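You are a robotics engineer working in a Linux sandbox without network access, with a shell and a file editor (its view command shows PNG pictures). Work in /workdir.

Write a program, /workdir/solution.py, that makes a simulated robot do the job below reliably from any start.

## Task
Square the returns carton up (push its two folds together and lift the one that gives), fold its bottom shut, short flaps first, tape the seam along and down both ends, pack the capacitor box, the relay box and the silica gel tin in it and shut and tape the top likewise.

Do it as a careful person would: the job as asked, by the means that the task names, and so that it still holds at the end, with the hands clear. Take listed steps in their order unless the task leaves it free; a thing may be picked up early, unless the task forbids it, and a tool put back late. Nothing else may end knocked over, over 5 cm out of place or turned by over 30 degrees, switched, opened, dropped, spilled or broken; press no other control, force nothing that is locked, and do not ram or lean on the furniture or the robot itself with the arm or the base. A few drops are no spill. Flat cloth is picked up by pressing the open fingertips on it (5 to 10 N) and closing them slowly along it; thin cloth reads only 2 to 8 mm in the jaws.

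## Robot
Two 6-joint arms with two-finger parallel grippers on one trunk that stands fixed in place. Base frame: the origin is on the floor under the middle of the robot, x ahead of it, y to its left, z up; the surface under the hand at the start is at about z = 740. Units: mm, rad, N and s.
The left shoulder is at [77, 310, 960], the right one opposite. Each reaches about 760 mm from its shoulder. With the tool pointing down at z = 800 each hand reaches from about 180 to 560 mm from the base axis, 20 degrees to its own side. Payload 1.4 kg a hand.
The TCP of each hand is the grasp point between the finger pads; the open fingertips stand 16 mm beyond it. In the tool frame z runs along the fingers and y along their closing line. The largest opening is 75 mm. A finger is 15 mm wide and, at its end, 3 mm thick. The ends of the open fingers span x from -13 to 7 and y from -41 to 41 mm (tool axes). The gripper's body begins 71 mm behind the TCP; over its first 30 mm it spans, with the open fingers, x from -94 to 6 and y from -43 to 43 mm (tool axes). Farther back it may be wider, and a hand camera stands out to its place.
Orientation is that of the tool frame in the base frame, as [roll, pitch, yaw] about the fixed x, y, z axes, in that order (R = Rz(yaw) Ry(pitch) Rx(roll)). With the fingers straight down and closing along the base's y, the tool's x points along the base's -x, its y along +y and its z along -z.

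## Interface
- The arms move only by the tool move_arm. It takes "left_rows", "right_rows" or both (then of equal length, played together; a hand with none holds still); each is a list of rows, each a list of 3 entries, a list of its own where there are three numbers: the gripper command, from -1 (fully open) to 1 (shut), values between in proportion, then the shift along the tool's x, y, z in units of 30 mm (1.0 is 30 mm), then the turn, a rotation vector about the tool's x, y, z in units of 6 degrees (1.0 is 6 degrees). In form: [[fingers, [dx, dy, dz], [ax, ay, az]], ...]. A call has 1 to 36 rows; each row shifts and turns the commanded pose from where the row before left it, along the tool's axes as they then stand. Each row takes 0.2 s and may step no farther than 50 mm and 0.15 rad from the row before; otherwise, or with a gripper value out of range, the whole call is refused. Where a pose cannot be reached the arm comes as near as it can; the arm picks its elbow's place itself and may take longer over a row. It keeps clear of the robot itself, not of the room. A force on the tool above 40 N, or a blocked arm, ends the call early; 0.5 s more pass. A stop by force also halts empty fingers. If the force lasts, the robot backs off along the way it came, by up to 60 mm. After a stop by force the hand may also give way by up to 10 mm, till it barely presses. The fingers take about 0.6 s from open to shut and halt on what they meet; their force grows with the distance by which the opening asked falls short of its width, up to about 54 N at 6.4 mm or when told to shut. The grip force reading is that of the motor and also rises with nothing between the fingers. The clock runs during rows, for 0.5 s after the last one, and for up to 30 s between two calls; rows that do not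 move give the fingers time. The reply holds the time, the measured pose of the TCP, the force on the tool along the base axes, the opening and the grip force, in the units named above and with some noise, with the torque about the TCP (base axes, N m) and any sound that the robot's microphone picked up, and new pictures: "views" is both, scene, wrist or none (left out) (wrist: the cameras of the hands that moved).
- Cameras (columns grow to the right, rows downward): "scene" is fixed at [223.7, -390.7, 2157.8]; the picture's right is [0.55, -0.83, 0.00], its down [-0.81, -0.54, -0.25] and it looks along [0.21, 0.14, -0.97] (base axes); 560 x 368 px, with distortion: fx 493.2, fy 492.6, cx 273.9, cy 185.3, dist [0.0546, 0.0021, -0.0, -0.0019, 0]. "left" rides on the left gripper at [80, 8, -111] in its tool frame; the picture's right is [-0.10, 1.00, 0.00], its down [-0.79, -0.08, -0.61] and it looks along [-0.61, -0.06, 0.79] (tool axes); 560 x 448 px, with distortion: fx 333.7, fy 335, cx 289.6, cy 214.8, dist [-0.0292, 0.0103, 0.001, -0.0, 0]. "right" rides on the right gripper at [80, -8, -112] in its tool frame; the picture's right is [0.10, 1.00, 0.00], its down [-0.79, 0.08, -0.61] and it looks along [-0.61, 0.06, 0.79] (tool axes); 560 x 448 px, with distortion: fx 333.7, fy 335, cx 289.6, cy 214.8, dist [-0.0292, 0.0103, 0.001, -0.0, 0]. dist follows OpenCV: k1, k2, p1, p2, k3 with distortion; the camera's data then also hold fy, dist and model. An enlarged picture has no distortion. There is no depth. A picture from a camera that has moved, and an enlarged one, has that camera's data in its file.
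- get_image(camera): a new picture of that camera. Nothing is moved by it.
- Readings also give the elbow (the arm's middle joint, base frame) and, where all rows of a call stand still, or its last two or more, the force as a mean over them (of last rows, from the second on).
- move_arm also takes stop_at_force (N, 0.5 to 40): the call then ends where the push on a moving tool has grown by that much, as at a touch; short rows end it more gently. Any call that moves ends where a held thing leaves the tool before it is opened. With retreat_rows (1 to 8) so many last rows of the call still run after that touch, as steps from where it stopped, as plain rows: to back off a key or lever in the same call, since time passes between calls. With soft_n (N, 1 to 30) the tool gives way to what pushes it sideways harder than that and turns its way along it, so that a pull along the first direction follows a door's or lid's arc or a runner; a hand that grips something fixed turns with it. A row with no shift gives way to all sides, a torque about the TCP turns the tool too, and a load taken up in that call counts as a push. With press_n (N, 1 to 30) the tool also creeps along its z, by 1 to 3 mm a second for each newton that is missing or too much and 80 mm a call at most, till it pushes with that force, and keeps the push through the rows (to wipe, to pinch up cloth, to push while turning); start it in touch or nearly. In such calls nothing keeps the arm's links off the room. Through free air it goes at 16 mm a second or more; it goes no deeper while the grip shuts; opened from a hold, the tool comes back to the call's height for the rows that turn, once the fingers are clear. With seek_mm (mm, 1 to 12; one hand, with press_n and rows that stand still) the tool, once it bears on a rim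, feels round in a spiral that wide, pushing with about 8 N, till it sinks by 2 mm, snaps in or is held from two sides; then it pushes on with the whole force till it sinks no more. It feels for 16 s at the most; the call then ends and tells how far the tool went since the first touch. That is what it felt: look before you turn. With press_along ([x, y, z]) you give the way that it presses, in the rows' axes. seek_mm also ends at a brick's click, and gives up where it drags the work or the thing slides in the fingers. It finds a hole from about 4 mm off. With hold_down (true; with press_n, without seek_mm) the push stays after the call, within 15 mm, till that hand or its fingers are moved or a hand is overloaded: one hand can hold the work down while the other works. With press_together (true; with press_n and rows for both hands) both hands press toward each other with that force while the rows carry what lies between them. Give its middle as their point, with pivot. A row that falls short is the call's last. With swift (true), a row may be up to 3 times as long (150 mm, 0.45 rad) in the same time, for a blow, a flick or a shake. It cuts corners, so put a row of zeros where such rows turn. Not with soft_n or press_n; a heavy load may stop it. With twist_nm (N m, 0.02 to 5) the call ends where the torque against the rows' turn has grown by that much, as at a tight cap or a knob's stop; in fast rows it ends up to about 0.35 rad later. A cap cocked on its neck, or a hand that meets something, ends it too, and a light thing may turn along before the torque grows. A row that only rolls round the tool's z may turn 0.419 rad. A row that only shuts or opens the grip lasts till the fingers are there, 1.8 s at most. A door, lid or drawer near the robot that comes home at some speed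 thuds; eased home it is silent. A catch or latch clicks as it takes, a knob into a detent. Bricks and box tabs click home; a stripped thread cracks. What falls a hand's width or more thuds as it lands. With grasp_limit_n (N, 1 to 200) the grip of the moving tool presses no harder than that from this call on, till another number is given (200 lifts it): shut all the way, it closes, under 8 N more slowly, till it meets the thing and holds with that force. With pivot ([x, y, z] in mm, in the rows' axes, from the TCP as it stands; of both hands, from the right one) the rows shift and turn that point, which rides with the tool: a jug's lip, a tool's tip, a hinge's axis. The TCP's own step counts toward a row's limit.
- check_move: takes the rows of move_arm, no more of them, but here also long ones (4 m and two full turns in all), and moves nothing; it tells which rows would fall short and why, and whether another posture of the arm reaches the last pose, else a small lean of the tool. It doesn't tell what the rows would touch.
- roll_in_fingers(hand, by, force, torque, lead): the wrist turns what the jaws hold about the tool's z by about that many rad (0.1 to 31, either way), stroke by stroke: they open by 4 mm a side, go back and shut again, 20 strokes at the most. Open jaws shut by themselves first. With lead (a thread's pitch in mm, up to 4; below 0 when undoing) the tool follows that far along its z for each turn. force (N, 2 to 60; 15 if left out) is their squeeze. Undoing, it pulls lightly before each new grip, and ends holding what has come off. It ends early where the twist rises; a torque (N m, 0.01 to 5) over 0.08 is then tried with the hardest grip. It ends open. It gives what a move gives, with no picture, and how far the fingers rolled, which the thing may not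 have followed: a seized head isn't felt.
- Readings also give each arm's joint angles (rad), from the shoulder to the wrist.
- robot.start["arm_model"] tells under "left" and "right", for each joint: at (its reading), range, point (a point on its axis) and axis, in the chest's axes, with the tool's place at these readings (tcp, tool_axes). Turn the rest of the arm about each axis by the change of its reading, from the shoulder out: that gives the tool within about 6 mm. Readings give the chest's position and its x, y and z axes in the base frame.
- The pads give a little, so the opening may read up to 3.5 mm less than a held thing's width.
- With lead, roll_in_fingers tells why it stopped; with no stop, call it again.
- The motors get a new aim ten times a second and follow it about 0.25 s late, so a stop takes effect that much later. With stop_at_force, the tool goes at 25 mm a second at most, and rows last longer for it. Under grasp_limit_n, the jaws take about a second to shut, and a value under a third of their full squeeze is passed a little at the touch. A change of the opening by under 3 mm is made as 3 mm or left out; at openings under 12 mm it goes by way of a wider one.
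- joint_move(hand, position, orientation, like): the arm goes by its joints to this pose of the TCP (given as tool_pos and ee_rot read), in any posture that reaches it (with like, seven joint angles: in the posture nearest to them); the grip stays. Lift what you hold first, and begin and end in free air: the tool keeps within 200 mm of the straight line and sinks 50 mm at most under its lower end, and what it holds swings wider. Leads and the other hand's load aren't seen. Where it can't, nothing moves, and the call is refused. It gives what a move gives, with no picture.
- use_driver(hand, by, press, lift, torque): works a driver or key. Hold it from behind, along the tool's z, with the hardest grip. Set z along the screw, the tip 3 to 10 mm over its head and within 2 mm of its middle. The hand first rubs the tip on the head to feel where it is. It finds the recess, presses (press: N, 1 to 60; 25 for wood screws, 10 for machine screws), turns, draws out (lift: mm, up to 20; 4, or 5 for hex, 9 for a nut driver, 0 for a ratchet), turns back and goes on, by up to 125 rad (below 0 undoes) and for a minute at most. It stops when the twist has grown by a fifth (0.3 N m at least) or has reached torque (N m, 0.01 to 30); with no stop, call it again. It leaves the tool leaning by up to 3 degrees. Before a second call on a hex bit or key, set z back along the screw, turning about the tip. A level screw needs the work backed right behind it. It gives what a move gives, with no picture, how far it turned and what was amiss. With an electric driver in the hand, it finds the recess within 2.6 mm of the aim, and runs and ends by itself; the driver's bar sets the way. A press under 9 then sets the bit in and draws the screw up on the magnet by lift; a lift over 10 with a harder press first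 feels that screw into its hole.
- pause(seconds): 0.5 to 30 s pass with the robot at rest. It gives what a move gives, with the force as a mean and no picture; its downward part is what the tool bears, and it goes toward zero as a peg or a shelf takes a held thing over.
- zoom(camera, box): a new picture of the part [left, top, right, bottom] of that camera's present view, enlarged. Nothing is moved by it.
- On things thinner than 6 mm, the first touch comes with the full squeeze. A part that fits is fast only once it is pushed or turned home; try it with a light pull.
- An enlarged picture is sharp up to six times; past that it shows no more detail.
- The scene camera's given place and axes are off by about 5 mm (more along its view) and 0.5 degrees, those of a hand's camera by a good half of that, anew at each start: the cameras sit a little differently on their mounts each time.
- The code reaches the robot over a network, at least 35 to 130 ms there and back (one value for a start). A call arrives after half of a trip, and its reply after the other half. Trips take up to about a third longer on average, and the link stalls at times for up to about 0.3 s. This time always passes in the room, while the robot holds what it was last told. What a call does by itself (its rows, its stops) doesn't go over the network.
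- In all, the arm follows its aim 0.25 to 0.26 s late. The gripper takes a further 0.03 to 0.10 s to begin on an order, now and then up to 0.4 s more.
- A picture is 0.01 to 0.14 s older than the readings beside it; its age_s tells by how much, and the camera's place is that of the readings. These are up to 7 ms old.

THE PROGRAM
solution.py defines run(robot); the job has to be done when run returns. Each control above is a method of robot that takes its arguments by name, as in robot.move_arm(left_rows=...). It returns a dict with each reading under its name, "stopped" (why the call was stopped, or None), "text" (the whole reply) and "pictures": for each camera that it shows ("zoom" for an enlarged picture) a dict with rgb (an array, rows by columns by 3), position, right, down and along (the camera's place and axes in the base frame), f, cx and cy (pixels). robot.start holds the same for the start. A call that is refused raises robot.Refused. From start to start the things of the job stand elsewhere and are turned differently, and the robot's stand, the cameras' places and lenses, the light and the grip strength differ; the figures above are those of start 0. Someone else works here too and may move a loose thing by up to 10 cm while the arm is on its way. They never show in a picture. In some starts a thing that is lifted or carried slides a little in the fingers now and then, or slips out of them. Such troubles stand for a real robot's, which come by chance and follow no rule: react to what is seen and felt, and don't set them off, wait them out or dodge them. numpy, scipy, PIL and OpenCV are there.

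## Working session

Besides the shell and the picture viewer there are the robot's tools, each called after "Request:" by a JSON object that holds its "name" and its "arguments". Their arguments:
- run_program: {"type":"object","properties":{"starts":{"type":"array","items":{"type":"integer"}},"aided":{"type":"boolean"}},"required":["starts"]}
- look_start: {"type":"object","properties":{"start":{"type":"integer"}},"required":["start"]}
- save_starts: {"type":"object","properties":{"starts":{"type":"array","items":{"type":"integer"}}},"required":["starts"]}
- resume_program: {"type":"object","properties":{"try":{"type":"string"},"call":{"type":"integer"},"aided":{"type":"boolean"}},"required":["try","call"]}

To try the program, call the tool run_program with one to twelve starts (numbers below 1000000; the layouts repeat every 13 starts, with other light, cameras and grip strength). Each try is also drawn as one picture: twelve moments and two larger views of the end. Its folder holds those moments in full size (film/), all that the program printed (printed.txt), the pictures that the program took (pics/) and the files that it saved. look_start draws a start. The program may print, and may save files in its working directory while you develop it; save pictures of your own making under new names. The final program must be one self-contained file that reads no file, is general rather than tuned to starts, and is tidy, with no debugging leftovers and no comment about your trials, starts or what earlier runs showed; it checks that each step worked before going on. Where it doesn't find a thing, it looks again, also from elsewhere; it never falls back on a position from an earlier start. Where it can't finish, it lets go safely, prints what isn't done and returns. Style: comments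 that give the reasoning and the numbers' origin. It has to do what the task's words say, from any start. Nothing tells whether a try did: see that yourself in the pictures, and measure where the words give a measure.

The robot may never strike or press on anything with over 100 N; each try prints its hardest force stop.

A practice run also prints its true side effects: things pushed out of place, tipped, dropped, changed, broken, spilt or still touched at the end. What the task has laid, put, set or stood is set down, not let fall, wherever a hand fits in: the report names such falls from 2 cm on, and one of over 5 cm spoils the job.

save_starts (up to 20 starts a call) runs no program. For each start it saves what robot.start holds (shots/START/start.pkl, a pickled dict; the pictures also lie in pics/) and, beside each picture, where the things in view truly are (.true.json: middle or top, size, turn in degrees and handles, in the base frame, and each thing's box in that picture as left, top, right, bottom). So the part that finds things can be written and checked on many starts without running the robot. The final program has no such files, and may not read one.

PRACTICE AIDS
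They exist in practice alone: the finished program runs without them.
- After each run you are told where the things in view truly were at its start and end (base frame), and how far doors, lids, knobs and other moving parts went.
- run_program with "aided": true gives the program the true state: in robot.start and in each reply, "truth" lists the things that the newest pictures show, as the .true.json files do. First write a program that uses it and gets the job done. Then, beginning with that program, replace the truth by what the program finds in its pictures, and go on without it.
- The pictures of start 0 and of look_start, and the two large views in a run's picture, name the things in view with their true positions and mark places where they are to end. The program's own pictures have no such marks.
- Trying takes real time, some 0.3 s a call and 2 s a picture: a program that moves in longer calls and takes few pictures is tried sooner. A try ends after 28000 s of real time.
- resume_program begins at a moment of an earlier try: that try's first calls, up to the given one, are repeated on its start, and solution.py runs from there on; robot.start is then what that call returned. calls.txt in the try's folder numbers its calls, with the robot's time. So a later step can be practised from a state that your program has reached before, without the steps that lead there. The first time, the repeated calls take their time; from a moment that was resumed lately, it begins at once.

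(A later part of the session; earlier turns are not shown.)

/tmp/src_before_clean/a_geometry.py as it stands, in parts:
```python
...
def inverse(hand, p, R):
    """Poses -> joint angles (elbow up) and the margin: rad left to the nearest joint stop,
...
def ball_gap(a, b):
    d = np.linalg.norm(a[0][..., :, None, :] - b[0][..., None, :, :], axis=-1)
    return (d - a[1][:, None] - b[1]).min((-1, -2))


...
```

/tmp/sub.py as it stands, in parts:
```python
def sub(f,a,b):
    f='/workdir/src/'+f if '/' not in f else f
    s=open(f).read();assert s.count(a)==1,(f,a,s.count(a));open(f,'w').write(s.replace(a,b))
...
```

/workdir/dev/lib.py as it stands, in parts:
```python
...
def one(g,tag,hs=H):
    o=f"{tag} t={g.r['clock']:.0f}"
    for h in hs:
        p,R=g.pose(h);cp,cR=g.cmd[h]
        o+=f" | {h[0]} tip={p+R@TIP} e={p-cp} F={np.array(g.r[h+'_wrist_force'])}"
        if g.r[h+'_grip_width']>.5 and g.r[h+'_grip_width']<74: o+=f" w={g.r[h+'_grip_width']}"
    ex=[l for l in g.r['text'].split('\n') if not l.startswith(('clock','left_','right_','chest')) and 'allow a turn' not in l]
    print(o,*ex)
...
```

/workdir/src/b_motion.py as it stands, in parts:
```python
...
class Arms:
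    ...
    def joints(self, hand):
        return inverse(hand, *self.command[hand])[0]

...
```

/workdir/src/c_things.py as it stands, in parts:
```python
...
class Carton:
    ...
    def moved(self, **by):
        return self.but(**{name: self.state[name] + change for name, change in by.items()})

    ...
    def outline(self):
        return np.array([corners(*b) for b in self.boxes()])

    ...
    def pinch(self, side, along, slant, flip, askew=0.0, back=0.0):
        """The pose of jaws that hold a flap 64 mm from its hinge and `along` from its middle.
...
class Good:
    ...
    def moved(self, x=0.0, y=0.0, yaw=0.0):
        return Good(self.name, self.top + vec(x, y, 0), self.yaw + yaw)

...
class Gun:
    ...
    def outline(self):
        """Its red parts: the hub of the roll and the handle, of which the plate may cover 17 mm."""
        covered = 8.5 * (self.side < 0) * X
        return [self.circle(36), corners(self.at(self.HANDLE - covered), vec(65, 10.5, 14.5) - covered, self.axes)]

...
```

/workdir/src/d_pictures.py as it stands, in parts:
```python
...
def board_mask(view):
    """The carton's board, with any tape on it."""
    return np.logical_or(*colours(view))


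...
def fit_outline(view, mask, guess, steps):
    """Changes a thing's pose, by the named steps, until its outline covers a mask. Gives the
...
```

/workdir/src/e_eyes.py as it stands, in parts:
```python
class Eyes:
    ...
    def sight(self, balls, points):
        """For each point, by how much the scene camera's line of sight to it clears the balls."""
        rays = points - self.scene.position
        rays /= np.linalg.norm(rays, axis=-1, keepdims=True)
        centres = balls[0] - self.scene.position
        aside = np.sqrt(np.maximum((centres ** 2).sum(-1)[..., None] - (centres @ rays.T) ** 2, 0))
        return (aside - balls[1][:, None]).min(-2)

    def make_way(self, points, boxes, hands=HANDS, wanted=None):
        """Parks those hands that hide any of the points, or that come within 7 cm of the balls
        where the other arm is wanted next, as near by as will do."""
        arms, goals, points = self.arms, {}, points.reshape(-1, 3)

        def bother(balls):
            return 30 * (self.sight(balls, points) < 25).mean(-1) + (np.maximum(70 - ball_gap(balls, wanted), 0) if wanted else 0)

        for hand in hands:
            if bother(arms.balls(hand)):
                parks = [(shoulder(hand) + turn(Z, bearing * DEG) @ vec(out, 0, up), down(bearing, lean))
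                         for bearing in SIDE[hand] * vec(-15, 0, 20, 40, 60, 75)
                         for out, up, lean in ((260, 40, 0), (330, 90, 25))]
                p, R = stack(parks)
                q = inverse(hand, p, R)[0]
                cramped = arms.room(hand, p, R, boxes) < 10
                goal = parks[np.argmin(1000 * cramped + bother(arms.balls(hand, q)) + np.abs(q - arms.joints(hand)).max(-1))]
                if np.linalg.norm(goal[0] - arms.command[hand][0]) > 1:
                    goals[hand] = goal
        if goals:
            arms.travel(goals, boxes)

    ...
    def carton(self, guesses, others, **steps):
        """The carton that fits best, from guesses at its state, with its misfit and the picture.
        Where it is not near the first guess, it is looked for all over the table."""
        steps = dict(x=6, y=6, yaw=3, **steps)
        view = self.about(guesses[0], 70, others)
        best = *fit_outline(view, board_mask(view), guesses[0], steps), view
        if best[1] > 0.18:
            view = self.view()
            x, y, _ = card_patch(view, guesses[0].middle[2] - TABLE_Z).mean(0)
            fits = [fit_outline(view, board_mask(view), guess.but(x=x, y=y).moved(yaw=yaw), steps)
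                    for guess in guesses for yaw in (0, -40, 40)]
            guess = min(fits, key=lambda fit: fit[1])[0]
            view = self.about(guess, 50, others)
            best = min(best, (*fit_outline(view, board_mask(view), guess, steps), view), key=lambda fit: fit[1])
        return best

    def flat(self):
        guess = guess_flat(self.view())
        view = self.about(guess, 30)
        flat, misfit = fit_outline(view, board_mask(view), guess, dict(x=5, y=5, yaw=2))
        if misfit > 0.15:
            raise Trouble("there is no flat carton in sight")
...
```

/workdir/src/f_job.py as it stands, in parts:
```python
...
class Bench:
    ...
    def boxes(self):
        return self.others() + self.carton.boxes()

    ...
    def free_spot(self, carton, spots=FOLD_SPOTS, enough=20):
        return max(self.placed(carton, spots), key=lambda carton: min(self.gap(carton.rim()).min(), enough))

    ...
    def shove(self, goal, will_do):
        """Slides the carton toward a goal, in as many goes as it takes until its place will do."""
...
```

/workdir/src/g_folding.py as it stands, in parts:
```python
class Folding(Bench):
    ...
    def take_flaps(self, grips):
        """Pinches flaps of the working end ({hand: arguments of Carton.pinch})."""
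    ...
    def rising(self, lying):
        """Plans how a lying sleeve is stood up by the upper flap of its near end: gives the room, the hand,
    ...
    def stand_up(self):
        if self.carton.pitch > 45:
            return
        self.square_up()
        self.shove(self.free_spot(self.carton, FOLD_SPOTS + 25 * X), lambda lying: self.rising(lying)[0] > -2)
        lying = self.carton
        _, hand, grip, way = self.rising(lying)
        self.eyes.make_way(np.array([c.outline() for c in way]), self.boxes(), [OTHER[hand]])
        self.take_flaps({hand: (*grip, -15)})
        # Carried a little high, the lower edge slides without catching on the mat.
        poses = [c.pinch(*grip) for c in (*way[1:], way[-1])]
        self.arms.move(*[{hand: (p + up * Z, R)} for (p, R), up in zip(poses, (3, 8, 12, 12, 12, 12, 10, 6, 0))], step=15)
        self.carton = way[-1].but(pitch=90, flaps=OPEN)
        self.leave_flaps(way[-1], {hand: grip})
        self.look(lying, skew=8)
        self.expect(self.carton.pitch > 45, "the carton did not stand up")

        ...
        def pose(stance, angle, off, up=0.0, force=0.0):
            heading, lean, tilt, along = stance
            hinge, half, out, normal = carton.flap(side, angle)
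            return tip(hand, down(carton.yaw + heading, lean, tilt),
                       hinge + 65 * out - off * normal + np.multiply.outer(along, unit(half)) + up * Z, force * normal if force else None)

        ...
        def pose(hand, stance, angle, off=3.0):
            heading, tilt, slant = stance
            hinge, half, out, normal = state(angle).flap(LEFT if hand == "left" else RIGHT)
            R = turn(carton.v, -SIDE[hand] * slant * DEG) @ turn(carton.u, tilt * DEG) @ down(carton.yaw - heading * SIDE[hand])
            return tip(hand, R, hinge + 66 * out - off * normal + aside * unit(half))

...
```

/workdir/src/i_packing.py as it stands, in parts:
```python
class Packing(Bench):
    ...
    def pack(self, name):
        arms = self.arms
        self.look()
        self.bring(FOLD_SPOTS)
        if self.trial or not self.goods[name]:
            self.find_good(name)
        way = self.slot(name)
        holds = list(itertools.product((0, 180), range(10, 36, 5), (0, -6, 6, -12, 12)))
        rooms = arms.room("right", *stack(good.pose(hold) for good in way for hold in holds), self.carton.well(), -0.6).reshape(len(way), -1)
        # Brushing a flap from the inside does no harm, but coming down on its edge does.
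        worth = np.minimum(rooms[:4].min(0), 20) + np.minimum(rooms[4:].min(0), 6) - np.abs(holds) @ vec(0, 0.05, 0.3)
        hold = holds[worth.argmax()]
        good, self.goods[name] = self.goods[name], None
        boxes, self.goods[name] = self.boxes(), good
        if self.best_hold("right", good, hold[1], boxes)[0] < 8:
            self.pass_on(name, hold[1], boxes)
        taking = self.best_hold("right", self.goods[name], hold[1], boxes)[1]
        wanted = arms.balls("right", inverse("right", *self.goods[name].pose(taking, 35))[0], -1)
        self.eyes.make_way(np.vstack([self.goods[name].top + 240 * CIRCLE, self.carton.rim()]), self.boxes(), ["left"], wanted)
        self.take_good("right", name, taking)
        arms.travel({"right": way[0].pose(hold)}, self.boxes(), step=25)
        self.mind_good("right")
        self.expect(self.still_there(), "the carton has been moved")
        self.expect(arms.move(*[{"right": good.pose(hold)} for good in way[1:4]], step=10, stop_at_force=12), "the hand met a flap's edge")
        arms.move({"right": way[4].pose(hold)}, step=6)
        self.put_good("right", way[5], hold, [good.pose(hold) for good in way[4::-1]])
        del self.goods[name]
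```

```bash
cd /workdir; sed -n '1,215p' src/g_folding.py
```

```text
class Folding(Bench):
    """Squares the carton up, folds its flaps and turns it over."""

    def square_up(self):
        if self.carton.skew < 35:
            goal = self.opening_spot()

            def will_do(flat):
                room, slants = self.opening_room(flat)
                return slants and (flat.off(goal) < 18 or room > 7 and self.rising(self.opened(flat))[0] > 2)

            self.shove(goal, will_do)
            flat = self.carton
            self.lift_fold(min(24 + 2 * self.trial, 29))
            self.look(flat, skew=8)
        self.expect(self.carton.skew >= 35, "the carton's fold did not give")

    @staticmethod
    def opened(flat):
        x, y, _ = -68 * flat.u - 8 * flat.v
        return flat.moved(x=x, y=y).but(skew=70)

    def opening_room(self, flat):
        """The room for opening the flat carton where it lies, and the left hand's lean and slant."""
        arms, others = self.arms, self.others()
        landings = np.array([flat.at(u, 0, 0) for u in (-235, -215, 215, 235)])
        bare = min(self.gap(landings).min() - 8, self.gap(flat.rim() - 15 * flat.u).min() + 14)
        if bare < 5 or abs(flat.yaw - 5) > 27:
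            return min(bare, 0), None
        right = arms.least_room("right", [tip("right", down(flat.yaw, lean, side), flat.at(u, 0, height)) for u, height, lean, side in (
            (230, 10, 10, -10), (140, 20, 10, -10), (110, 140, 24, -15), (-50, 145, 32, -15))], others, 1)
        ways = list(itertools.product((5, 15, 25, 35), (-33, -42)))
        poses = [stack(tip("left", down(flat.yaw, lean, min(side, slant)), flat.at(u, 0, 8)) for lean, side in ways)
                 for u, slant in ((-245, 0), (-200, 0), (-228, -48))]
        # In an arm that is nearly stretched, the joints' friction reads as a large force and stops the push.
        rooms = np.min([arms.room("left", *pose, others, 1) for pose in poses] + [100 * inverse("left", *poses[1])[1] - 14], 0)
        best = np.argmax(np.minimum(rooms, 16))
        return min(bare, right, rooms[best]), ways[best]

    def opening_spot(self):
        """A place near the work spot where the flat carton can be opened, even if it lies 2 cm off, and then stood up."""
        spots = []
        for yaw in (2, 12, 20, -8):
            flats = [self.carton.but(x=x, y=y, yaw=yaw) for y in range(-420, -119, 20)
                     for x in np.arange(max(360, self.table.near + 70), 501, 20)]
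            rooms = np.float32([min(self.opening_room(flat)[0], 14) for flat in flats]).reshape(16, -1)
            scores = (rooms + cv2.erode(rooms, np.ones((3, 3)))).ravel()
            scores -= [0.03 * np.linalg.norm(self.opened(flat).middle[:2] - FOLD_SPOTS[0, :2]) for flat in flats]
            for i in np.argsort(-scores)[:6]:
                spots.append((scores[i] + min(self.rising(self.opened(flats[i]).moved(x=-12, y=-12))[0], 6), flats[i]))
            score, spot = max(spots, key=lambda spot: spot[0])
            if score > 30:
                break
        return spot

    def lift_fold(self, hardest):
        """The left fingertip stands against the left fold. The right one pushes the other fold toward
        it and lifts. The walls buckle under some 20 N, and that fold swings up on its 170 mm wall."""
        arms, flat, u = self.arms, self.carton, self.carton.u
        ajar = flat.skew > 11  # after a go that was broken off; it then needs no hard push
        start, pad, push = flat.skew if ajar else 2.0, vec(-3, 5, 6), hardest
        left = flat.at(-141 - 85 * np.cos(start * DEG), 0, 1)
        right = flat.at(310 - 85 * np.cos(start * DEG), 0, 0)  # where that fold would lie if it were flat
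        lean, side = self.opening_room(flat)[1]

        def poses(angle, force=None, inward=0.0, out=0.0, up=0.0):
            if force is None:  # the toggle's push falls off quickly as the wall rises
                force = np.interp(angle, (6.5, 9.2, 9.9, 10.5, 12, 15, 20, 30, 45, 75), (13, 16, *push * vec(1, 0.85, 0.7, 0.55, 0.4), 8, 5.5, 3))
            fold = (inward + 170 * (1 - np.cos(angle * DEG))) * -u + (4 + 168 * np.sin(angle * DEG)) * Z
            # The right finger overhangs a little: it then bears on the upper wall, which buckles soonest.
            R = down(flat.yaw, np.interp(angle, (10, 90), (10, 32)), np.interp(angle, (10, 60), (-10, -15)))
            held = down(flat.yaw, lean, np.interp(angle, (60, 105), (side, -48)))
            stand = 0.85 * force * u - max(3.5, 0.3 * force) * (up == 0) * Z
            soft = STIFFNESS + np.clip(force / 10 - 0.8, 0, 1) * (HARD_STIFFNESS - STIFFNESS)
            return {"left": place("left", held, FINGERTIP, left - out * u + up * Z, stand, (), soft),
                    "right": place("right", R, pad, right + fold + out * u + up * Z, -force * unit(410 * u + fold), (), soft)}

        def swing(angles, step=12):
            """Along its finger the left arm is so stiff that a few millimetres make 30 N, and the tip's
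            reading drifts by that much as load and slant change. So its aim follows that reading."""
            finger = arms.pose("left")[1][:, 2]
            left[:] += finger * (finger @ (arms.point("left") - left))
            return arms.move(*[poses(max(angle, start)) for angle in angles], step=step)

        def buckle():
            """How soft the arms are depends on their posture, so the push is raised until it reads right."""
            nonlocal push
            for _ in range(4):
                if not swing((9.9, 9.9), 3):
                    return False
                short = hardest - u @ (arms.force("right") - arms.force("left")) / 2
                if short < 1 or push > 37 or before - span() > 25:
                    break
                push += min(1.2 * short, 5)
            return True

        def span():
            return np.linalg.norm(arms.point("right", pad) - arms.point("left"))

        arms.travel(poses(2, 0, up=22), self.boxes(), dict(left=1, right=1))
        self.expect(self.still_there(), "the carton has been moved")
        left[2] += arms.land("left", TABLE_Z) - TABLE_Z
        right[2] += arms.land("right", TABLE_Z) - TABLE_Z
        # The slanted left finger would dig into the mat if it slid, so the carton is pushed up to it.
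        arms.move(poses(start, 0), poses(start, 3, 20), poses(start, 5, 38), poses(start, 5 if ajar else 11, 38), step=5, settle=3)
        gave, before = ajar or self.both_bear(dict(left=u, right=-u), 7.5), span()
        left[:] = arms.point("left")
        right += u * ((arms.point("right", pad) - right) @ u + 170 * (1 - np.cos(start * DEG)))
        # The folds of a carton that has not opened stay as far apart; at 40 degrees they are 23 mm closer.
        gave = (gave and (ajar or swing((6.5, 9.2), 3) and buckle())
                and swing((*np.arange(10.5, 21, 1.5), *range(22, 41, 3))) and (ajar or 11 < before - span() < 45))
        # A crease springs back by a good third of its bend, so the walls are taken well beyond square.
        if gave and all(swing(range(angle, angle + 13, 3)) for angle in range(46, 107, 15)):
            arms.wait(8)
            for angle in (113, 93):
                swing(range(angle, angle - 20, -4), 10)
            arms.move({"left": arms.shifted("left", -20 * u + 25 * Z), "right": arms.shifted("right", 70 * u + 10 * Z)}, step=10)
            self.carton = self.opened(flat)
        else:
            # The fingertips draw back level at first, or the left one would lift its fold.
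            for out, up in ((20, 2), (25, 40)):
                arms.move({h: (p - (out + 20 * (h == "right")) * SIDE[h] * u + up * Z, R) for h in HANDS for p, R in [arms.pose(h)]}, step=6)

    def take_flaps(self, grips):
        """Pinches flaps of the working end ({hand: arguments of Carton.pinch})."""
        arms = self.arms
        arms.travel({h: self.carton.pinch(*grip, back=60) for h, grip in grips.items()},
                    self.boxes(), dict.fromkeys(grips, -0.5))
        self.expect(self.still_there(), "the carton has been moved")
        self.expect(arms.move({h: self.carton.pinch(*grip) for h, grip in grips.items()}, step=12), "a finger met a flap's edge")
        arms.fingers(dict.fromkeys(grips, 1), 4, grasp_limit_n=45)
        self.mind_flaps(grips)

    def mind_flaps(self, hands):
        self.expect(all(1 < self.arms.width(hand) < 8 for hand in hands), "a flap is not in the jaws")

    def read_flaps(self, *sides):
        view = self.look(skew=4)
        for side in sides:
            self.carton = self.carton.bent(side, flap_angle(view, self.carton, side))

    def leave_flaps(self, carton, grips):
        self.mind_flaps(grips)
        self.arms.grip.update(dict.fromkeys(grips, 0.2))
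        for back in (0, 65):
            self.arms.move({h: carton.pinch(*grip, back=back) for h, grip in grips.items()}, step=15, settle=2)

    def pinch_rooms(self, hand, grips, stages):
        """The room for each of some grips on one flap, the least over stages (carton, back)."""
        side = grips[0][0]
        return np.min([self.arms.room(hand, *stack(c.pinch(*grip, back=back) for grip in grips), self.others() + c.boxes(side),
                                      0, pinched=[c.flap_box(side)]) for c, back in stages], 0)

    def twist(self, farthest):
        """Takes the open sleeve by both short flaps and draws them past each other, to bend its creases
        beyond square. On the way it is carried to the work spot, just clear of the table."""
        arms, now = self.arms, self.carton
        square = self.free_spot(now.but(skew=90))
        twisted = self.free_spot(now.but(skew=farthest), FOLD_SPOTS + vec(0, 0, 0.3 * (90 - farthest)), 4)
        there, back = now.way_to(twisted, 6), twisted.way_to(square, 5)
        stages = [(now, 60), *((c, 0) for c in there + back), (square, 65)]
        grips = {}
        # A flap may be bent outward by up to 24 degrees, which eases the wrist, and it still springs back.
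        for hand, side in (("left", LEFT), ("right", RIGHT)):
            options = list(itertools.product([side], (0, -25, 25, 45), range(-60, 46, 15), (1, -1), (0, -12, -24)))
            rooms = self.pinch_rooms(hand, options, stages)
            if rooms.max() < -2:
                self.bring(FOLD_SPOTS)
                raise Trouble("the short flaps were out of reach")
            grips[hand] = options[np.argmax(np.minimum(rooms, 12) - np.abs(options) @ vec(0, 0.03, 0.03, 0, 0.2))]

        def poses(carton, up=5.0):
            return {h: (p + up * Z, R) for h in HANDS for p, R in [carton.pinch(*grips[h])]}

        self.take_flaps(grips)
        arms.move(*map(poses, there), step=12, swing=0.07)
        arms.wait(1 if farthest == 90 else 15)
        arms.move(*map(poses, back), poses(square, 0), step=12, swing=0.07)
        self.carton = square
        self.leave_flaps(square, grips)
        self.look(now, skew=8)

    def true_up(self):
        """The creases spring back by some 35 degrees. A sleeve that is left askew by over 15 degrees
        collapses when its flaps are pushed. A shove would shear it, so it is also shifted by its flaps."""
        askew = 90 - self.carton.skew
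        if abs(askew) > 9 + 2 * self.trial:
            self.twist(90 + np.sign(askew) * (38 + 3 * self.trial) + askew / 4)
        elif not self.stands_at(self.carton, FOLD_SPOTS):
            self.twist(90)
        self.expect(abs(self.carton.skew - 90) < 9 + 2 * self.trial, "the carton does not stay square")

    def rising(self, lying):
        """Plans how a lying sleeve is stood up by the upper flap of its near end: gives the room, the hand,
        its grip and the way. The far lower edge slides in until the weight is over it, and is then the pivot."""
        upright = self.free_spot(lying.but(pitch=90, skew=max(lying.skew, 70)))
        edge = lying.but(pitch=45).outline()[..., 2].argmin()
        start, end = (c.outline().reshape(-1, 3)[edge] for c in (lying, upright))
        way = []
        for pitch in (0, 12, 24, 36, 48, 58, 68, 78, 87):
            t = min(pitch / 58, 1)
            c = lying.moved(pitch=pitch, yaw=t * (upright.yaw - lying.yaw), skew=t * (upright.skew - lying.skew))
            x, y, _ = start + t * (end - start) - c.outline().reshape(-1, 3)[edge]
            # The flap bends a little on the way, which spares the wrist a third of the turn.
            way.append(c.moved(x=x, y=y).bent(FAR, np.interp(pitch, (0, 12, 75, 87), (-15, -5, 7, 19))))
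        grips = list(itertools.product([FAR], range(-75, 76, 25), range(-60, 61, 15), (1, -1)))
        rooms = np.array([np.minimum(self.pinch_rooms(hand, [(*grip, -15) for grip in grips], [(lying, 60), (lying, 0)]),
                                     self.pinch_rooms(hand, grips, [(c, 0) for c in way[2::2]] + [(way[-1], 65)])) for hand in HANDS])
        # Held in the middle and straight on, the carton is least inclined to twist. After a failure, other grips get a chance.
        worth = np.minimum(2 * rooms, 11 + rooms / 2).clip(max=22) - np.abs(grips) @ vec(0, 0.07, 0.08, 0)
        hand, grip = np.unravel_index(np.argmax(worth + 2 * self.trial * self.arms.random.random(worth.shape)), worth.shape)
        return rooms[hand, grip], HANDS[hand], grips[grip], way
```

```bash
cd /workdir; sed -n '45,200p' src/a_geometry.py; cat dev/dbg.py | head -60
```

```text
def stack(poses):
    """Poses (position, orientation) as one array of positions and one of orientations."""
    return [np.array(part) for part in zip(*poses)]


def down(heading=0.0, lean=0.0, side=0.0, roll=0.0):
    """Tool orientation. From straight down, the fingertips lean ahead along the heading and
    then to its left (side); roll turns the hand about its fingers."""
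    straight = np.diag([-1.0, 1.0, -1.0])
    return turn(Z, heading * DEG) @ turn(X, side * DEG) @ turn(Y, -lean * DEG) @ straight @ turn(Z, roll * DEG)


# ----------------------------------------------------------------------------- the arms
# Link lengths and joint ranges are those of robot.start["arm_model"], written as a base
# yaw, three pitch joints, a wrist yaw and a wrist roll.
UPPER, FORE, WRIST = 264.0, vec(245, 0, 60), 74.0
FLANGE_TO_TCP = vec(44, 0, 166.3)
TOOL_AHEAD = np.array([[0, 0, 1], [0, 1, 0], [-1, 0, 0]], float)
LOW = vec(-2.58, -1.536, 0.035, -1.536, -1.536, -2.059)
HIGH = vec(2.58, 2.059, 3.054, 1.536, 1.536, 2.059)
# Joint stiffness in N m/rad, from the lag of the tool behind its command under known pushes.
# Under light ones, friction bears much of the load on the wrist's pitch.
STIFFNESS, HARD_STIFFNESS = vec(280, 350, 350, 30, 11.5, 9), vec(300, 350, 350, 15, 12, 9.5)
FINGERTIP, CAMERA = vec(-3, 0, 16), vec(84, 0, -117)
# How much farther each joint is turned than its motor reads. It is measured at the start of the job.
JOINT_ERRORS = {hand: np.zeros(6) for hand in HANDS}


def shoulder(hand):
    return vec(60, 300 * SIDE[hand], 960)


def forward(hand, q):
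    """Joint angles (..., 6) -> TCP, tool axes, a point on each joint's axis, those axes."""
    R1 = turn(Z, q[..., 0])
    p2 = shoulder(hand) + R1 @ vec(20, 0, 0)
    R2 = R1 @ turn(Y, q[..., 1])
    p3 = p2 + R2 @ (UPPER * Z)
    R3 = R2 @ turn(Y, q[..., 2] - np.pi / 2)
    p4 = p3 + R3 @ FORE
    R4 = R3 @ turn(Y, q[..., 3])
    p5 = p4 + R4 @ (WRIST * X)
    R5 = R4 @ turn(Z, q[..., 4])
    R = R5 @ turn(X, q[..., 5]) @ TOOL_AHEAD
    points = [shoulder(hand), p2, p3, p4, p5, p5]
    return p5 + R @ FLANGE_TO_TCP, R, points, [Z, R1 @ Y, R1 @ Y, R1 @ Y, R4 @ Z, R5 @ X]


def inverse(hand, p, R):
    """Poses -> joint angles (elbow up) and the margin: rad left to the nearest joint stop,
    or, in units of 200 mm, the spare reach or the wrist's distance from the arm's own base.
    Below 0 the pose is out of reach. The robot also keeps the hand's camera 70 mm off the upper arm,
    and the wrist off its trunk, which it meets when the arm swings inward by over 80 degrees."""
    w = p - R @ FLANGE_TO_TCP - shoulder(hand)
    base = np.arctan2(w[..., 1], w[..., 0])
    M = turn(Z, -base) @ R @ TOOL_AHEAD.T
    pitch = np.arctan2(-M[..., 2, 0], M[..., 0, 0])
    yaw = np.arcsin(np.clip(M[..., 1, 0], -1, 1))
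    roll = np.arctan2(-M[..., 1, 2], M[..., 1, 1])
    x = np.hypot(w[..., 0], w[..., 1]) - WRIST * np.cos(pitch) - 20
    z = w[..., 2] + WRIST * np.sin(pitch)
    reach, fore = np.hypot(x, z), np.linalg.norm(FORE)
    bend = np.arccos(np.clip((reach ** 2 - UPPER ** 2 - fore ** 2) / (2 * UPPER * fore), -1, 1))
    lift = np.arctan2(x, z) - np.arctan2(fore * np.sin(bend), UPPER + fore * np.cos(bend))
    elbow = bend + np.arctan2(FORE[2], FORE[0])
    q = np.stack([base, lift, elbow, wrap(pitch - lift - elbow + np.pi / 2, 2 * np.pi), yaw, roll], -1)
    camera = (turn(Z, -base) @ (p + R @ CAMERA - shoulder(hand))[..., None])[..., 0] - 20 * X
    upper = turn(Y, lift) @ Z
    gap = np.linalg.norm(camera - upper * np.maximum((camera * upper).sum(-1, keepdims=True), 0), axis=-1)
    motors = q - JOINT_ERRORS[hand]
    return q, np.min([np.minimum(motors - LOW, HIGH - motors).min(-1), (UPPER + fore - 8 - reach) / 200, (x - 60) / 200,
                      (gap - 72) / 100, 1.43 + SIDE[hand] * base], 0)


def corrected(hand, pose, by):
    """The pose that the tool gets to when the joints turn on by these angles."""
    q = inverse(hand, *pose)[0]
    (p0, p1), (R0, R1) = forward(hand, np.array([q, q + by]))[:2]
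    return p1 + pose[0] - p0, R1


def place(hand, R, point, where, force=None, weights=(), stiffness=STIFFNESS):
    """The command that brings a point of the tool to a place. It lies so far beyond that the
    soft joints push with `force` there and bear the weights ((tool point, N), ...)."""
    p = where - R @ point
    loads = [(p + R @ at, newtons * Z) for at, newtons in weights] + ([] if force is None else [(where, force)])
    if not loads:
        return p, R
    q = inverse(hand, p, R)[0]
    points, axes = forward(hand, q)[2:]
    torque = sum((np.cross(axes, (at - np.array(points)) / 1000) @ f for at, f in loads))
    return forward(hand, q + torque / stiffness)[:2]


def tip(hand, R, where, force=None):
    return place(hand, R, FINGERTIP, where, force)


# ----------------------------------------------------------------------------- clearances
# The hand as balls (x, y, z, radius in the tool frame), from its given spans and from how
# its fingers and camera look in the pictures. The first four of a finger are its tip.
FINGER_BALLS = vec([-7, 1.5, 12, 4], [2, 1.5, 12, 4], [-14, 3, -6, 6], [0, 3, -6, 6], [-26, 5, -28, 8],
                   [-3, 7, -28, 9], [-50, 9, -50, 10], [-25, 10, -52, 13], [-5, 11, -52, 13], [-80, 10, -62, 12])
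BODY_BALLS = vec(*[[x, y, -78, 14] for x in (-80, -44, -8) for y in (-32, 0, 32)],
                 *[[-44, 0, z, 31] for z in (-105, -135, -165)],
                 [-80, 0, -100, 18], [15, 0, -120, 9], [45, 0, -120, 9])
FINGERTIP_BALLS = [0, 1, 2, 3, 10, 11, 12, 13]
# (from joint, to joint, share of the way, radius) along wrist, forearm and upper arm
LINK_BALLS = ([(4, 3, t, 37) for t in (0.5, 1)] + [(3, 2, t, 38) for t in (0.2, 0.4, 0.6, 0.8)]
              + [(3, 2, 1, 48)] + [(2, 1, t, 44) for t in (0.3, 0.6, 0.9)])


def hand_balls(hand, grip):
    finger = FINGER_BALLS + vec(0, 18.75 * (1 - grip), 0, 0)
    return np.vstack([finger, finger * vec(1, -1, 1, 1), BODY_BALLS, [*CAMERA + 8 * SIDE[hand] * Y, 22]])


def arm_balls(hand, q, tool_balls):
    """Centres (..., n, 3) and radii of the balls that stand for an arm with its hand."""
    p, R, joints, axes = forward(hand, q)
    tool = p[..., None, :] + tool_balls[:, :3] @ np.swapaxes(R, -1, -2)
    links = [joints[a] + (joints[b] - joints[a]) * t for a, b, t, _ in LINK_BALLS]
    motor = [joints[4] + axes[4] * out for out in (35, 62)]  # the wrist's yaw motor stands out by 90 mm
    radii = np.r_[tool_balls[:, 3], [r for *_, r in LINK_BALLS], 33, 33]
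    return np.concatenate([tool, np.stack(links + motor, -2)], -2), radii


def box(centre, size, R=np.eye(3)):
    return np.array(centre, float), np.array(size, float) / 2, R


def box_gaps(balls, boxes):
    """For each ball, its distance from the nearest box (below 0: how deep it is inside)."""
    centres, radii = balls
    gaps = np.full(centres.shape[:-1], 1e3)
    for centre, half, R in boxes:
        d = np.abs((centres - centre) @ R) - half
        gaps = np.minimum(gaps, np.linalg.norm(np.maximum(d, 0), axis=-1) + np.minimum(d.max(-1), 0))
    return gaps - radii


def ball_gap(a, b):
    d = np.linalg.norm(a[0][..., :, None, :] - b[0][..., None, :, :], axis=-1)
    return (d - a[1][:, None] - b[1]).min((-1, -2))


# The table; the robot's crossbar, as far out as check_move refuses the hand's camera; its mast;
# and the next table to the left, on which a heat sealer stands with its arm raised.
FIXED = [box((500, 0, TABLE_Z - 100), (3000, 3000, 200)), box((48, 0, 755), (236, 860, 210)),
         box((-35, 0, 1300), (70, 70, 900)), box((720, 990, TABLE_Z), (1000, 1000, 500))]


def arm_gaps(hand, balls, boxes):
    """Like box_gaps, with all that is fixed. The robot also stops a hand 72 mm from the other shoulder."""
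    return np.minimum(box_gaps(balls, boxes + FIXED), np.linalg.norm(balls[0] - shoulder(OTHER[hand]), axis=-1) - balls[1] - 72)
# development harness: loads the parts of the program and adds logging
import sys,glob,pickle,os
for _f in sorted(glob.glob('/workdir/src/*.py')):
    exec(compile(open(_f).read(),_f,'exec'),globals())
np.set_printoptions(precision=1,suppress=True,linewidth=170)
from lib import project,ray as _ray,onz
_play=Arms.play
WORLD=[]
def _logged(s,paths,settle=1,**k):
    for h,v in paths.items():
        q,m=inverse(h,np.array([a for a,b in v]),np.array([b for a,b in v]))
        if m.min()<.02:print('WARN reach',h,round(m.min(),2),q[m.argmin()]/DEG)
        d=box_gaps(s.balls(h,q),FIXED+WORLD);d[:,[0,1,2,3,10,11,12,13]]=99
        if d.min()<0 and 'stop_at_force' not in k:print('WARN hits',h,round(d.min()),'ball',np.unravel_index(d.argmin(),d.shape)[1],'row',np.unravel_index(d.argmin(),d.shape)[0],'of',len(v))
    n=max(len(v) for v in paths.values())
    B=[s.balls(h,np.array([inverse(h,*paths[h][min(i,len(paths[h])-1)])[0] if h in paths else s.joints(h) for i in range(n)])) for h in HANDS]
    if ball_gap(*B).min()<3:print('WARN arms',round(ball_gap(*B).min()))
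    ok=_play(s,paths,settle,**k)
    ex=[l for l in s.reading['text'].split('\n') if l and not l.startswith(('clock','left_','right_','chest')) and 'allow a turn' not in l and 'as was asked' not in l and not re.fullmatch(r'stops so far: \d+.{0,25}',l)]
    if ex:print('   |',*[e[:170] for e in ex])
    pickle.dump((dict(s.command),dict(s.grip),{k:v for k,v in s.reading.items() if k not in('pictures','truth')}),open('log.pkl','ab'))
    return ok
Arms.play=_logged
def quiet(): sys.stdout=open('out.txt','w',buffering=1)
def resumed(robot,run):
    a=Arms(robot);f=open(glob.glob(f'/workdir/runs/{run:03d}_*' if isinstance(run,int) else f'/workdir/runs/{run}')[0]+'/log.pkl','rb')
    try:
        while True:
            x=pickle.load(f);c,r=x[0],x[-1];g=x[1] if len(x)==3 else {h:1 for h in HANDS}
            if r['clock']<=robot.start['clock']+.3:a.command,a.grip=c,g
    except EOFError:pass
    return a
def one(a,tag,hs=HANDS):
    o=f"{tag} t={a.reading['clock']:.0f}"
    for h in hs:
        o+=f" | {h[0]} {np.round(a.point(h)).astype(int)} e={np.round(a.pose(h)[0]-a.command[h][0]).astype(int)} F={np.round(a.force(h)).astype(int)}"
        if .5<a.width(h)<74:o+=f" w={a.width(h)}"
    print(o)
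def truth(a):
    t=a.robot.check_move(right_rows=[[a.grip['right'],[0,0,0],[0,0,0]]]).get('truth') or []
    return {x['name'].replace('returns carton','').strip() or 'carton':x for x in t}
def state(a,tag='',gun=False):
    t=truth(a);o=[]
    for n,x in sorted(t.items()):
        if 'now' in x:
            if abs(x['now'])>=2 and n!='back wall' and not(n=='right wall' and 'left wall' in t):o.append(''.join(w[0] for w in n.replace('back','k').split()).upper()+f"={x['now']:.0f}")
        elif n=='carton' or gun and 'gun' in n:o.append(f"{n[-3:]}={np.array(x['centre']).astype(int)} y{x['yaw']:.0f} t{x['tilt']}")
        elif 'tape' in n and 'gun' not in n:o.append(str(x))
    print('   S',tag,*o);return t
_n=[0]
def save(a,p,name):
    _n[0]+=1;f=f'v{_n[0]:02d}_{name}';cv2.imwrite(f+'.png',p['rgb'][:,:,::-1]);pickle.dump((p,{k:v for k,v in a.reading.items() if k!='pictures'}),open(f+'.pkl','wb'))
def look(a,pt,size=400,name='s'):
    if not hasattr(a,'sc'):a.sc=a.robot.start['pictures'].get('scene') or a.robot.get_image(camera='scene')['pictures']['scene']
    c=a.sc;u=project(c,pt);w=size*c['f']/((pt-c['position'])@c['along'])/2;hh,ww=c['rgb'].shape[:2];w2=min(w*ww/hh,ww/2);w=min(w,hh/2)
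    x=np.clip(u[0],w2,ww-w2);y=np.clip(u[1],w,hh-w)
    save(a,a.robot.zoom(camera='scene',box=[int(x-w2),int(y-w),int(x+w2),int(y+w)])['pictures']['zoom'],name)
def wrist(a,h,name='w'): save(a,a.robot.get_image(camera=h)['pictures'][h],name)
def sleeve(O,M,th=90,bot=(0,0,0,0),top=(0,0,0,0)):
    import geo
```

```bash
cd /workdir; cp -r src /tmp/src_v111; python3 - <<'E'
import sys; sys.path.insert(0,'dev')
from sub import *
sub('e_eyes.py','''    def make_way(self, points, boxes, hands=HANDS, wanted=None):
        """Parks those hands that hide any of the points, or that come within 7 cm of the balls
        where the other arm is wanted next, as near by as will do."""
        arms, goals, points = self.arms, {}, points.reshape(-1, 3)

        def bother(balls):
            return 30 * (self.sight(balls, points) < 25).mean(-1) + (np.maximum(70 - ball_gap(balls, wanted), 0) if wanted else 0)

        for hand in hands:
            if bother(arms.balls(hand)):
''','''    def make_way(self, points, boxes, hands=HANDS, wanted=()):
        """Parks those hands that hide any of the points, or that come within 7 cm of the other arm
        in the poses where that is wanted next, as near by as will do."""
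        arms, goals, points = self.arms, {}, points.reshape(-1, 3)

        def bother(hand, q):
            balls, other = arms.balls(hand, q), OTHER[hand]
            gaps = [ball_gap(balls, arms.balls(other, inverse(other, *pose)[0], -1)) for pose in wanted]
            return 30 * (self.sight(balls, points) < 25).mean(-1) + sum(np.maximum(70 - gap, 0) for gap in gaps)

        for hand in hands:
            if bother(hand, arms.joints(hand)):
''')
sub('e_eyes.py','1000 * cramped + bother(arms.balls(hand, q)) +','1000 * cramped + bother(hand, q) +')
sub('i_packing.py','''        wanted = arms.balls("right", inverse("right", *self.goods[name].pose(taking, 35))[0], -1)
        self.eyes.make_way(np.vstack([self.goods[name].top + 240 * CIRCLE, self.carton.rim()]), self.boxes(), ["left"], wanted)
''','''        in_use = np.vstack([self.goods[name].top + 240 * CIRCLE, self.carton.rim()])
        self.eyes.make_way(in_use, self.boxes(), ["left"], [self.goods[name].pose(taking, 35)])
''')
sub('g_folding.py','''        self.shove(self.free_spot(self.carton, FOLD_SPOTS + 25 * X), lambda lying: self.rising(lying)[0] > -2)
        lying = self.carton
        _, hand, grip, way = self.rising(lying)
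        self.eyes.make_way(np.array([c.outline() for c in way]), self.boxes(), [OTHER[hand]])
        self.take_flaps({hand: (*grip, -15)})
        # Carried a little high, the lower edge slides without catching on the mat.
        poses = [c.pinch(*grip) for c in (*way[1:], way[-1])]
''','''        self.shove(self.free_spot(self.carton, FOLD_SPOTS + 25 * X), lambda lying: self.rising(lying)[0] > (1 if self.trial else -2))
        lying = self.carton
        _, hand, grip, way = self.rising(lying)
        poses = [c.pinch(*grip) for c in (*way[1:], way[-1])]
        self.eyes.make_way(np.array([c.outline() for c in way]), self.boxes(), [OTHER[hand]], poses[::2])
        self.take_flaps({hand: (*grip, -15)})
        # Carried a little high, the lower edge slides without catching on the mat.
''')
sub('e_eyes.py','''            best = min(best, (*fit_outline(view, board_mask(view), guess, steps), view), key=lambda fit: fit[1])
        return best
''','''            best = min(best, (*fit_outline(view, board_mask(view), guess, steps), view), key=lambda fit: fit[1])
        if "skew" in steps and best[1] > 0.06:
            # A sleeve that is turned and skewed can have nearly the same outline as the true one.
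            carton, misfit, view = best
            fits = [fit_outline(view, board_mask(view), carton.moved(yaw=yaw).but(skew=90), steps) for yaw in (-80, -40, 40, 80)]
            best = *min((carton, 0.7 * misfit), *fits, key=lambda fit: fit[1]), view
        return best
''')
E
sed -n '/def carton/,/def flat/p' src/e_eyes.py; cat dev/mocks.sh; cat dev/mock.py | head -70
```

```text
    def carton(self, guesses, others, **steps):
        """The carton that fits best, from guesses at its state, with its misfit and the picture.
        Where it is not near the first guess, it is looked for all over the table."""
        steps = dict(x=6, y=6, yaw=3, **steps)
        view = self.about(guesses[0], 70, others)
        best = *fit_outline(view, board_mask(view), guesses[0], steps), view
        if best[1] > 0.18:
            view = self.view()
            x, y, _ = card_patch(view, guesses[0].middle[2] - TABLE_Z).mean(0)
            fits = [fit_outline(view, board_mask(view), guess.but(x=x, y=y).moved(yaw=yaw), steps)
                    for guess in guesses for yaw in (0, -40, 40)]
            guess = min(fits, key=lambda fit: fit[1])[0]
            view = self.about(guess, 50, others)
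            best = min(best, (*fit_outline(view, board_mask(view), guess, steps), view), key=lambda fit: fit[1])
        if "skew" in steps and best[1] > 0.06:
            # A sleeve that is turned and skewed can have nearly the same outline as the true one.
            carton, misfit, view = best
            fits = [fit_outline(view, board_mask(view), carton.moved(yaw=yaw).but(skew=90), steps) for yaw in (-80, -40, 40, 80)]
            best = *min((carton, 0.7 * misfit), *fits, key=lambda fit: fit[1]), view
        return best

    def flat(self):
#!/bin/bash
# mocks.sh RUN STEP starts... : dry runs from checkpoints
export OMP_NUM_THREADS=1; r=$1; k=$2; shift 2
for s in "$@"; do ( M=$s CK=/workdir/runs/${r}_start$s/ck_$k.pkl python3 /workdir/dev/mock.py ${LAST:-6} > /tmp/mock_$s.log 2>&1 ) & done; wait
for s in "$@"; do echo "--- $s"; grep -E "${G:-Trying|GAVE|FAILED|DONE}" /tmp/mock$s/out.txt | uniq | cut -c1-200 | sed 's/np.float64//g'; grep -E "${W:-reach|Error}" /tmp/mock_$s.log | head -8 | cut -c1-130; done
import sys,pickle,os,glob,importlib.util
sys.path.insert(0,'/workdir/dev')
import lib
from lib import *
class Mock:
    """kinematic stand-in: catches reach and collision warnings before a real try"""
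    def __init__(s,start,run=None,clock=None):
        s.start=pickle.load(open(f'/workdir/shots/{start}/start.pkl','rb'))
        import json
        s.truth=json.load(open(f'/workdir/shots/{start}/pics/000_scene.true.json'))
        if isinstance(s.truth,dict):s.truth=s.truth['things']
        for t in s.truth:
            if t['name'].endswith('left wall'):t['now']=10
        if run:
            f=open(glob.glob(f'/workdir/runs/{run:03d}_*')[0]+'/log.pkl','rb')
            try:
                while True:
                    r=pickle.load(f)[-1]
                    if r['clock']<=clock+.3:s.start.update(r)
            except EOFError:pass
        s.r={k:v for k,v in s.start.items() if k!='pictures'};s.r['text']='';s.r['stopped']=None
    def move_arm(s,**k):
        r=dict(s.r);r['stopped']='force' if 'stop_at_force' in k else None
        for h in H:
            p=A(*r[h+'_tool_pos']);R=Ro.from_euler('xyz',r[h+'_ee_rot']).as_matrix()
            rows=k.get(h+'_rows',[])
            if 'stop_at_force' in k:rows=rows[:len(rows)//2]
            for g,d,a in rows:
                assert np.linalg.norm(d)*30<=50 and np.linalg.norm(a)*6*D<=.15,(d,a)
                p=p+R@A(*d)*30;R=R@Ro.from_rotvec(A(*a)*6*D).as_matrix()
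            if rows:r[h+'_grip_width']=max(37.5*(1-g),float(os.environ.get('W',3)))
            r[h+'_tool_pos']=p;r[h+'_ee_rot']=Ro.from_matrix(R).as_euler('xyz')
        r['clock']+=.5+.2*max(len(k.get(h+'_rows',[])) for h in H);s.r=r;return r
    def check_move(s,**k):return {'truth':s.truth,'text':''}
    def pause(s,**k):return s.r
    def get_image(s,camera):return {'pictures':{camera:s.start['pictures'][camera]}}
    def zoom(s,camera,box):return {'pictures':{'zoom':s.start['pictures'][camera]}}
    def joint_move(s,hand,position,orientation,**k):
        s.r=dict(s.r);s.r[hand+'_tool_pos']=position;s.r[hand+'_ee_rot']=orientation;return s.r
if __name__=='__main__':
    d='/tmp/mock'+os.environ.get('M','');os.makedirs(d,exist_ok=True);os.chdir(d)
    sp=importlib.util.spec_from_file_location('sol','/workdir/solution.py');m=importlib.util.module_from_spec(sp);sp.loader.exec_module(m)
    a=sys.argv[1:]
    try:m.run(Mock(int(a[0]),*([int(a[1]),float(a[2])] if len(a)>1 else [])))
    finally:
        sys.stdout=sys.__stdout__;L=open('out.txt').read().split('\n');last=''
        for l in L:
            if l.startswith(('WARN','COLL','!')):print(l.replace('np.float64','')[:120],'  after',last[:20])
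            elif not l.startswith('   S'):last=l
        print('mock end',L[-3][:30] if len(L)>2 else '')
```

```bash
cd /workdir; python3 - <<'E'
import sys; sys.path.insert(0,'dev')
from sub import *
sub('e_eyes.py','''            fits = [fit_outline(view, board_mask(view), carton.moved(yaw=yaw).but(skew=90), steps) for yaw in (-80, -40, 40, 80)]
            best = *min((carton, 0.7 * misfit), *fits, key=lambda fit: fit[1]), view
''','''            fits = [fit_outline(view, board_mask(view), carton.moved(yaw=yaw).but(skew=90), steps) for yaw in (-80, -40, 40, 80)]
            best = min([best] + [(*fit, view) for fit in fits if fit[1] < 0.7 * misfit], key=lambda fit: fit[1])
''')
E
cat dev/wrap.sh; cat dev/steps.py; ls runs/112_start159/pics | sed -n '/36[0-9]_/p;/37[0-9]_/p' | grep png | tr '\n' ' '
```

```text
#!/bin/bash
# dev/wrap.sh [go args]
cat > /workdir/solution.py <<EOT
import sys; sys.path.insert(0,'/workdir/dev')
from har import *
def run(robot):
    WATCH.update(['twist','flare','fold_short_flaps','bend','fold_long_flap','tape','tip_over','put_good','take_good','go']);go(robot,$1)
EOT
from lib import *
def frame(g,tag=''):
    t=T(state(g,tag),'returns carton');return A(*t['centre'][:2],740),t['yaw']+90
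def axes(C,yaw):
    u=Rz((yaw-90)*D)@X;v=np.cross(Z,u)
    return u,v,lambda a,b,c:C+a*u+b*v+c*Z
def anchor(g,hs=H):
    for h in hs:g.cmd[h]=g.pose(h)
def drag(g,C1,yaw1,n=3,spots=((-60,-40),(230,-40))):
    C,yaw=frame(g);u,v,P=axes(C,yaw)
    R={'left':down(-30,15),'right':down(0,15)}
    g.jgo(**{h:[tip(P(*s,100),R[h],1),tip(P(*s,28),R[h],1)] for h,s in zip(H,spots)},hold=2)
    g.go(left=(None,),right=(None,),hold=6,press_n=n);one(g,'pressed');anchor(g)
    z={h:(g.pose(h)[0]+g.pose(h)[1]@TIP)[2]-740 for h in H}
    W=[axes(C+(C1-C)*t,yaw+(yaw1-yaw)*t)[2] for t in np.linspace(0,1,6)[1:]]
    g.go(**{h:[tip(w(*s,z[h]),R[h]) for w in W] for h,s in zip(H,spots)},step=12,hold=2,press_n=n);one(g,'dragged');anchor(g)
    g.go(**{h:(g.cmd[h][0]+60*Z,) for h in H},hold=1);one(g,'up');anchor(g)
    return z
def square(g):
    C,yaw=frame(g);u,v,P=axes(C,yaw)
    RL=down(yaw,5,-33);RR=down(yaw,10,-20)
    PT=A(-3,5,6)
    g.jgo(left=tip(P(-134,0,70),RL,1),right=tip(P(305,0,70),RR,1))
    g.go(left=tip(P(-134,0,20),RL),right=tip(P(305,0,20),RR),hold=1);one(g,'pre')
    z={}
    for h in H:
        g.go(**{h:(g.cmd[h][0]-35*Z,)},step=4,stop_at_force=5);one(g,'touch',[h]);z[h]=(g.pose(h)[0]+g.pose(h)[1]@TIP)[2]-740
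    L=lambda f:push('left',tip(P(-123,0,z['left']+1),RL),f*u-(4+.3*f)*Z)
    def Rr(z,f,sd=-20):
        c=A(290,z);d=unit(c-A(-120,0))
        return at('right',down(yaw,10,sd),PT,P(c[0],0,c[1]),-f*(d[0]*u+d[1]*Z))
    z0=z['right']+10
    g.go(left=L(0),right=Rr(z0,0,-12),hold=1,step=4)
    g.go(left=L(4),right=Rr(z0,7,-12),hold=1,step=4);one(g,'touch')
    sd=-12
    for f in (11,16,21,26,31):
        g.go(left=L(f*.8),right=Rr(z0+12,f,sd),step=6);state(g,'before')
        sd=4-sd
        g.go(right=Rr(z0+12,f,sd),hold=1,astep=.025);one(g,f);t=state(g)
        if T(t,'returns carton left wall')['now']>4:break
    else: raise SystemExit
    C,yaw=frame(g);u,v,P=axes(C,yaw)
    def arc(a,f,dz=0):
        c=A(117+167*np.cos(a*D),3+167*np.sin(a*D));d=unit(c-A(-120,0));c=c+d*3
        R=down(yaw,np.interp(a,(10,90),(10,LE)),np.interp(a,(12,45),(sd,-15)))
        return at('right',R,PT,P(c[0],0,c[1]),-f*(d[0]*u+d[1]*Z)-dz*Z)
    LE=32
    S=((14,12),(20,10),(30,9),(45,7),(60,5),(75,4),(90,2),(96,1))
    paths={'left':[],'right':[]}
    for a in range(12,97,3):
        f=np.interp(a,*zip(*S));paths['left'].append(L(f*.5 if a<80 else 0)+(1,));paths['right'].append(arc(a,f)+(1,))
    g.go(left=paths['left'][0],right=paths['right'][0],step=12)
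    g.play(paths);g.go(right=(None,),hold=1);one(g,'arc');state(g)
    g.go(left=[tip(P(-150,0,z['left']+4),RL)],step=12,hold=1);one(g,'back');state(g)
    g.go(left=[tip(P(-165,0,90),RL)],step=20,hold=1)
def lw(g):
    return T(g.robot.check_move(right_rows=[[g.g['right'],[0,0,0],[0,0,0]]])['truth'],'returns carton left wall')['now']
def standup(g):
    if 10!=lw(g)<60:raise SystemExit
    C,yaw=frame(g);u,v,P=axes(C,yaw)
    RP=down(yaw,45)
    g.jgo(left=[(P(-175,-100,130),RP,-.5),(P(-150,-152,110),RP,-.5),(P(-118,-155,76),RP,-.5)]);state(g,'pre')
    g.go(left=[(P(-118,-116,62),RP,-.5)],step=15,hold=1);one(g,'in');state(g)
    g.grip('left',1,grasp_limit_n=4);one(g,'pinch');state(g)
    g.go(right=(g.cmd['right'][0]+30*Z+30*u,),step=15,hold=1);state(g,'right off')
    g.jgo(right=[(P(190,-100,160),RP,-.5),(P(160,-152,110),RP,-.5),(P(118,-155,76),RP,-.5)]);state(g,'pre')
    g.go(right=[(P(118,-116,62),RP,-.5)],step=15,hold=1);one(g,'in');state(g)
    g.grip('right',1,grasp_limit_n=4);one(g,'pinch');state(g)
    g.look(P(0,0,50),500,'s')
    r=np.hypot(252,62);a0=np.arctan2(62,252)
    for ph in (15,30,45,60,75,90):
        R=down(yaw,45-ph/4);b=-116+ph*.8;z=r*np.sin(a0+ph*D) if ph<76 else r+8
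        g.go(left=(P(-118,b,z),R),right=(P(118,b,z),R),step=15,hold=1);one(g,ph);state(g)
    g.look(P(0,0,150),500,'s')
    g.go(left=(P(-118,b,250),R),right=(P(118,b,250),R),step=5,hold=1);one(g,'down');state(g)
    g.go(left=(None,None,-1),right=(None,None,-1),hold=4);state(g,'open')
    g.look(P(0,0,150),500,'s')
361_zoom.png 365_right.png 367_right.png 368_scene.png 370_right.png 372_right.png 374_right.png 376_right.png 378_right.png 
```

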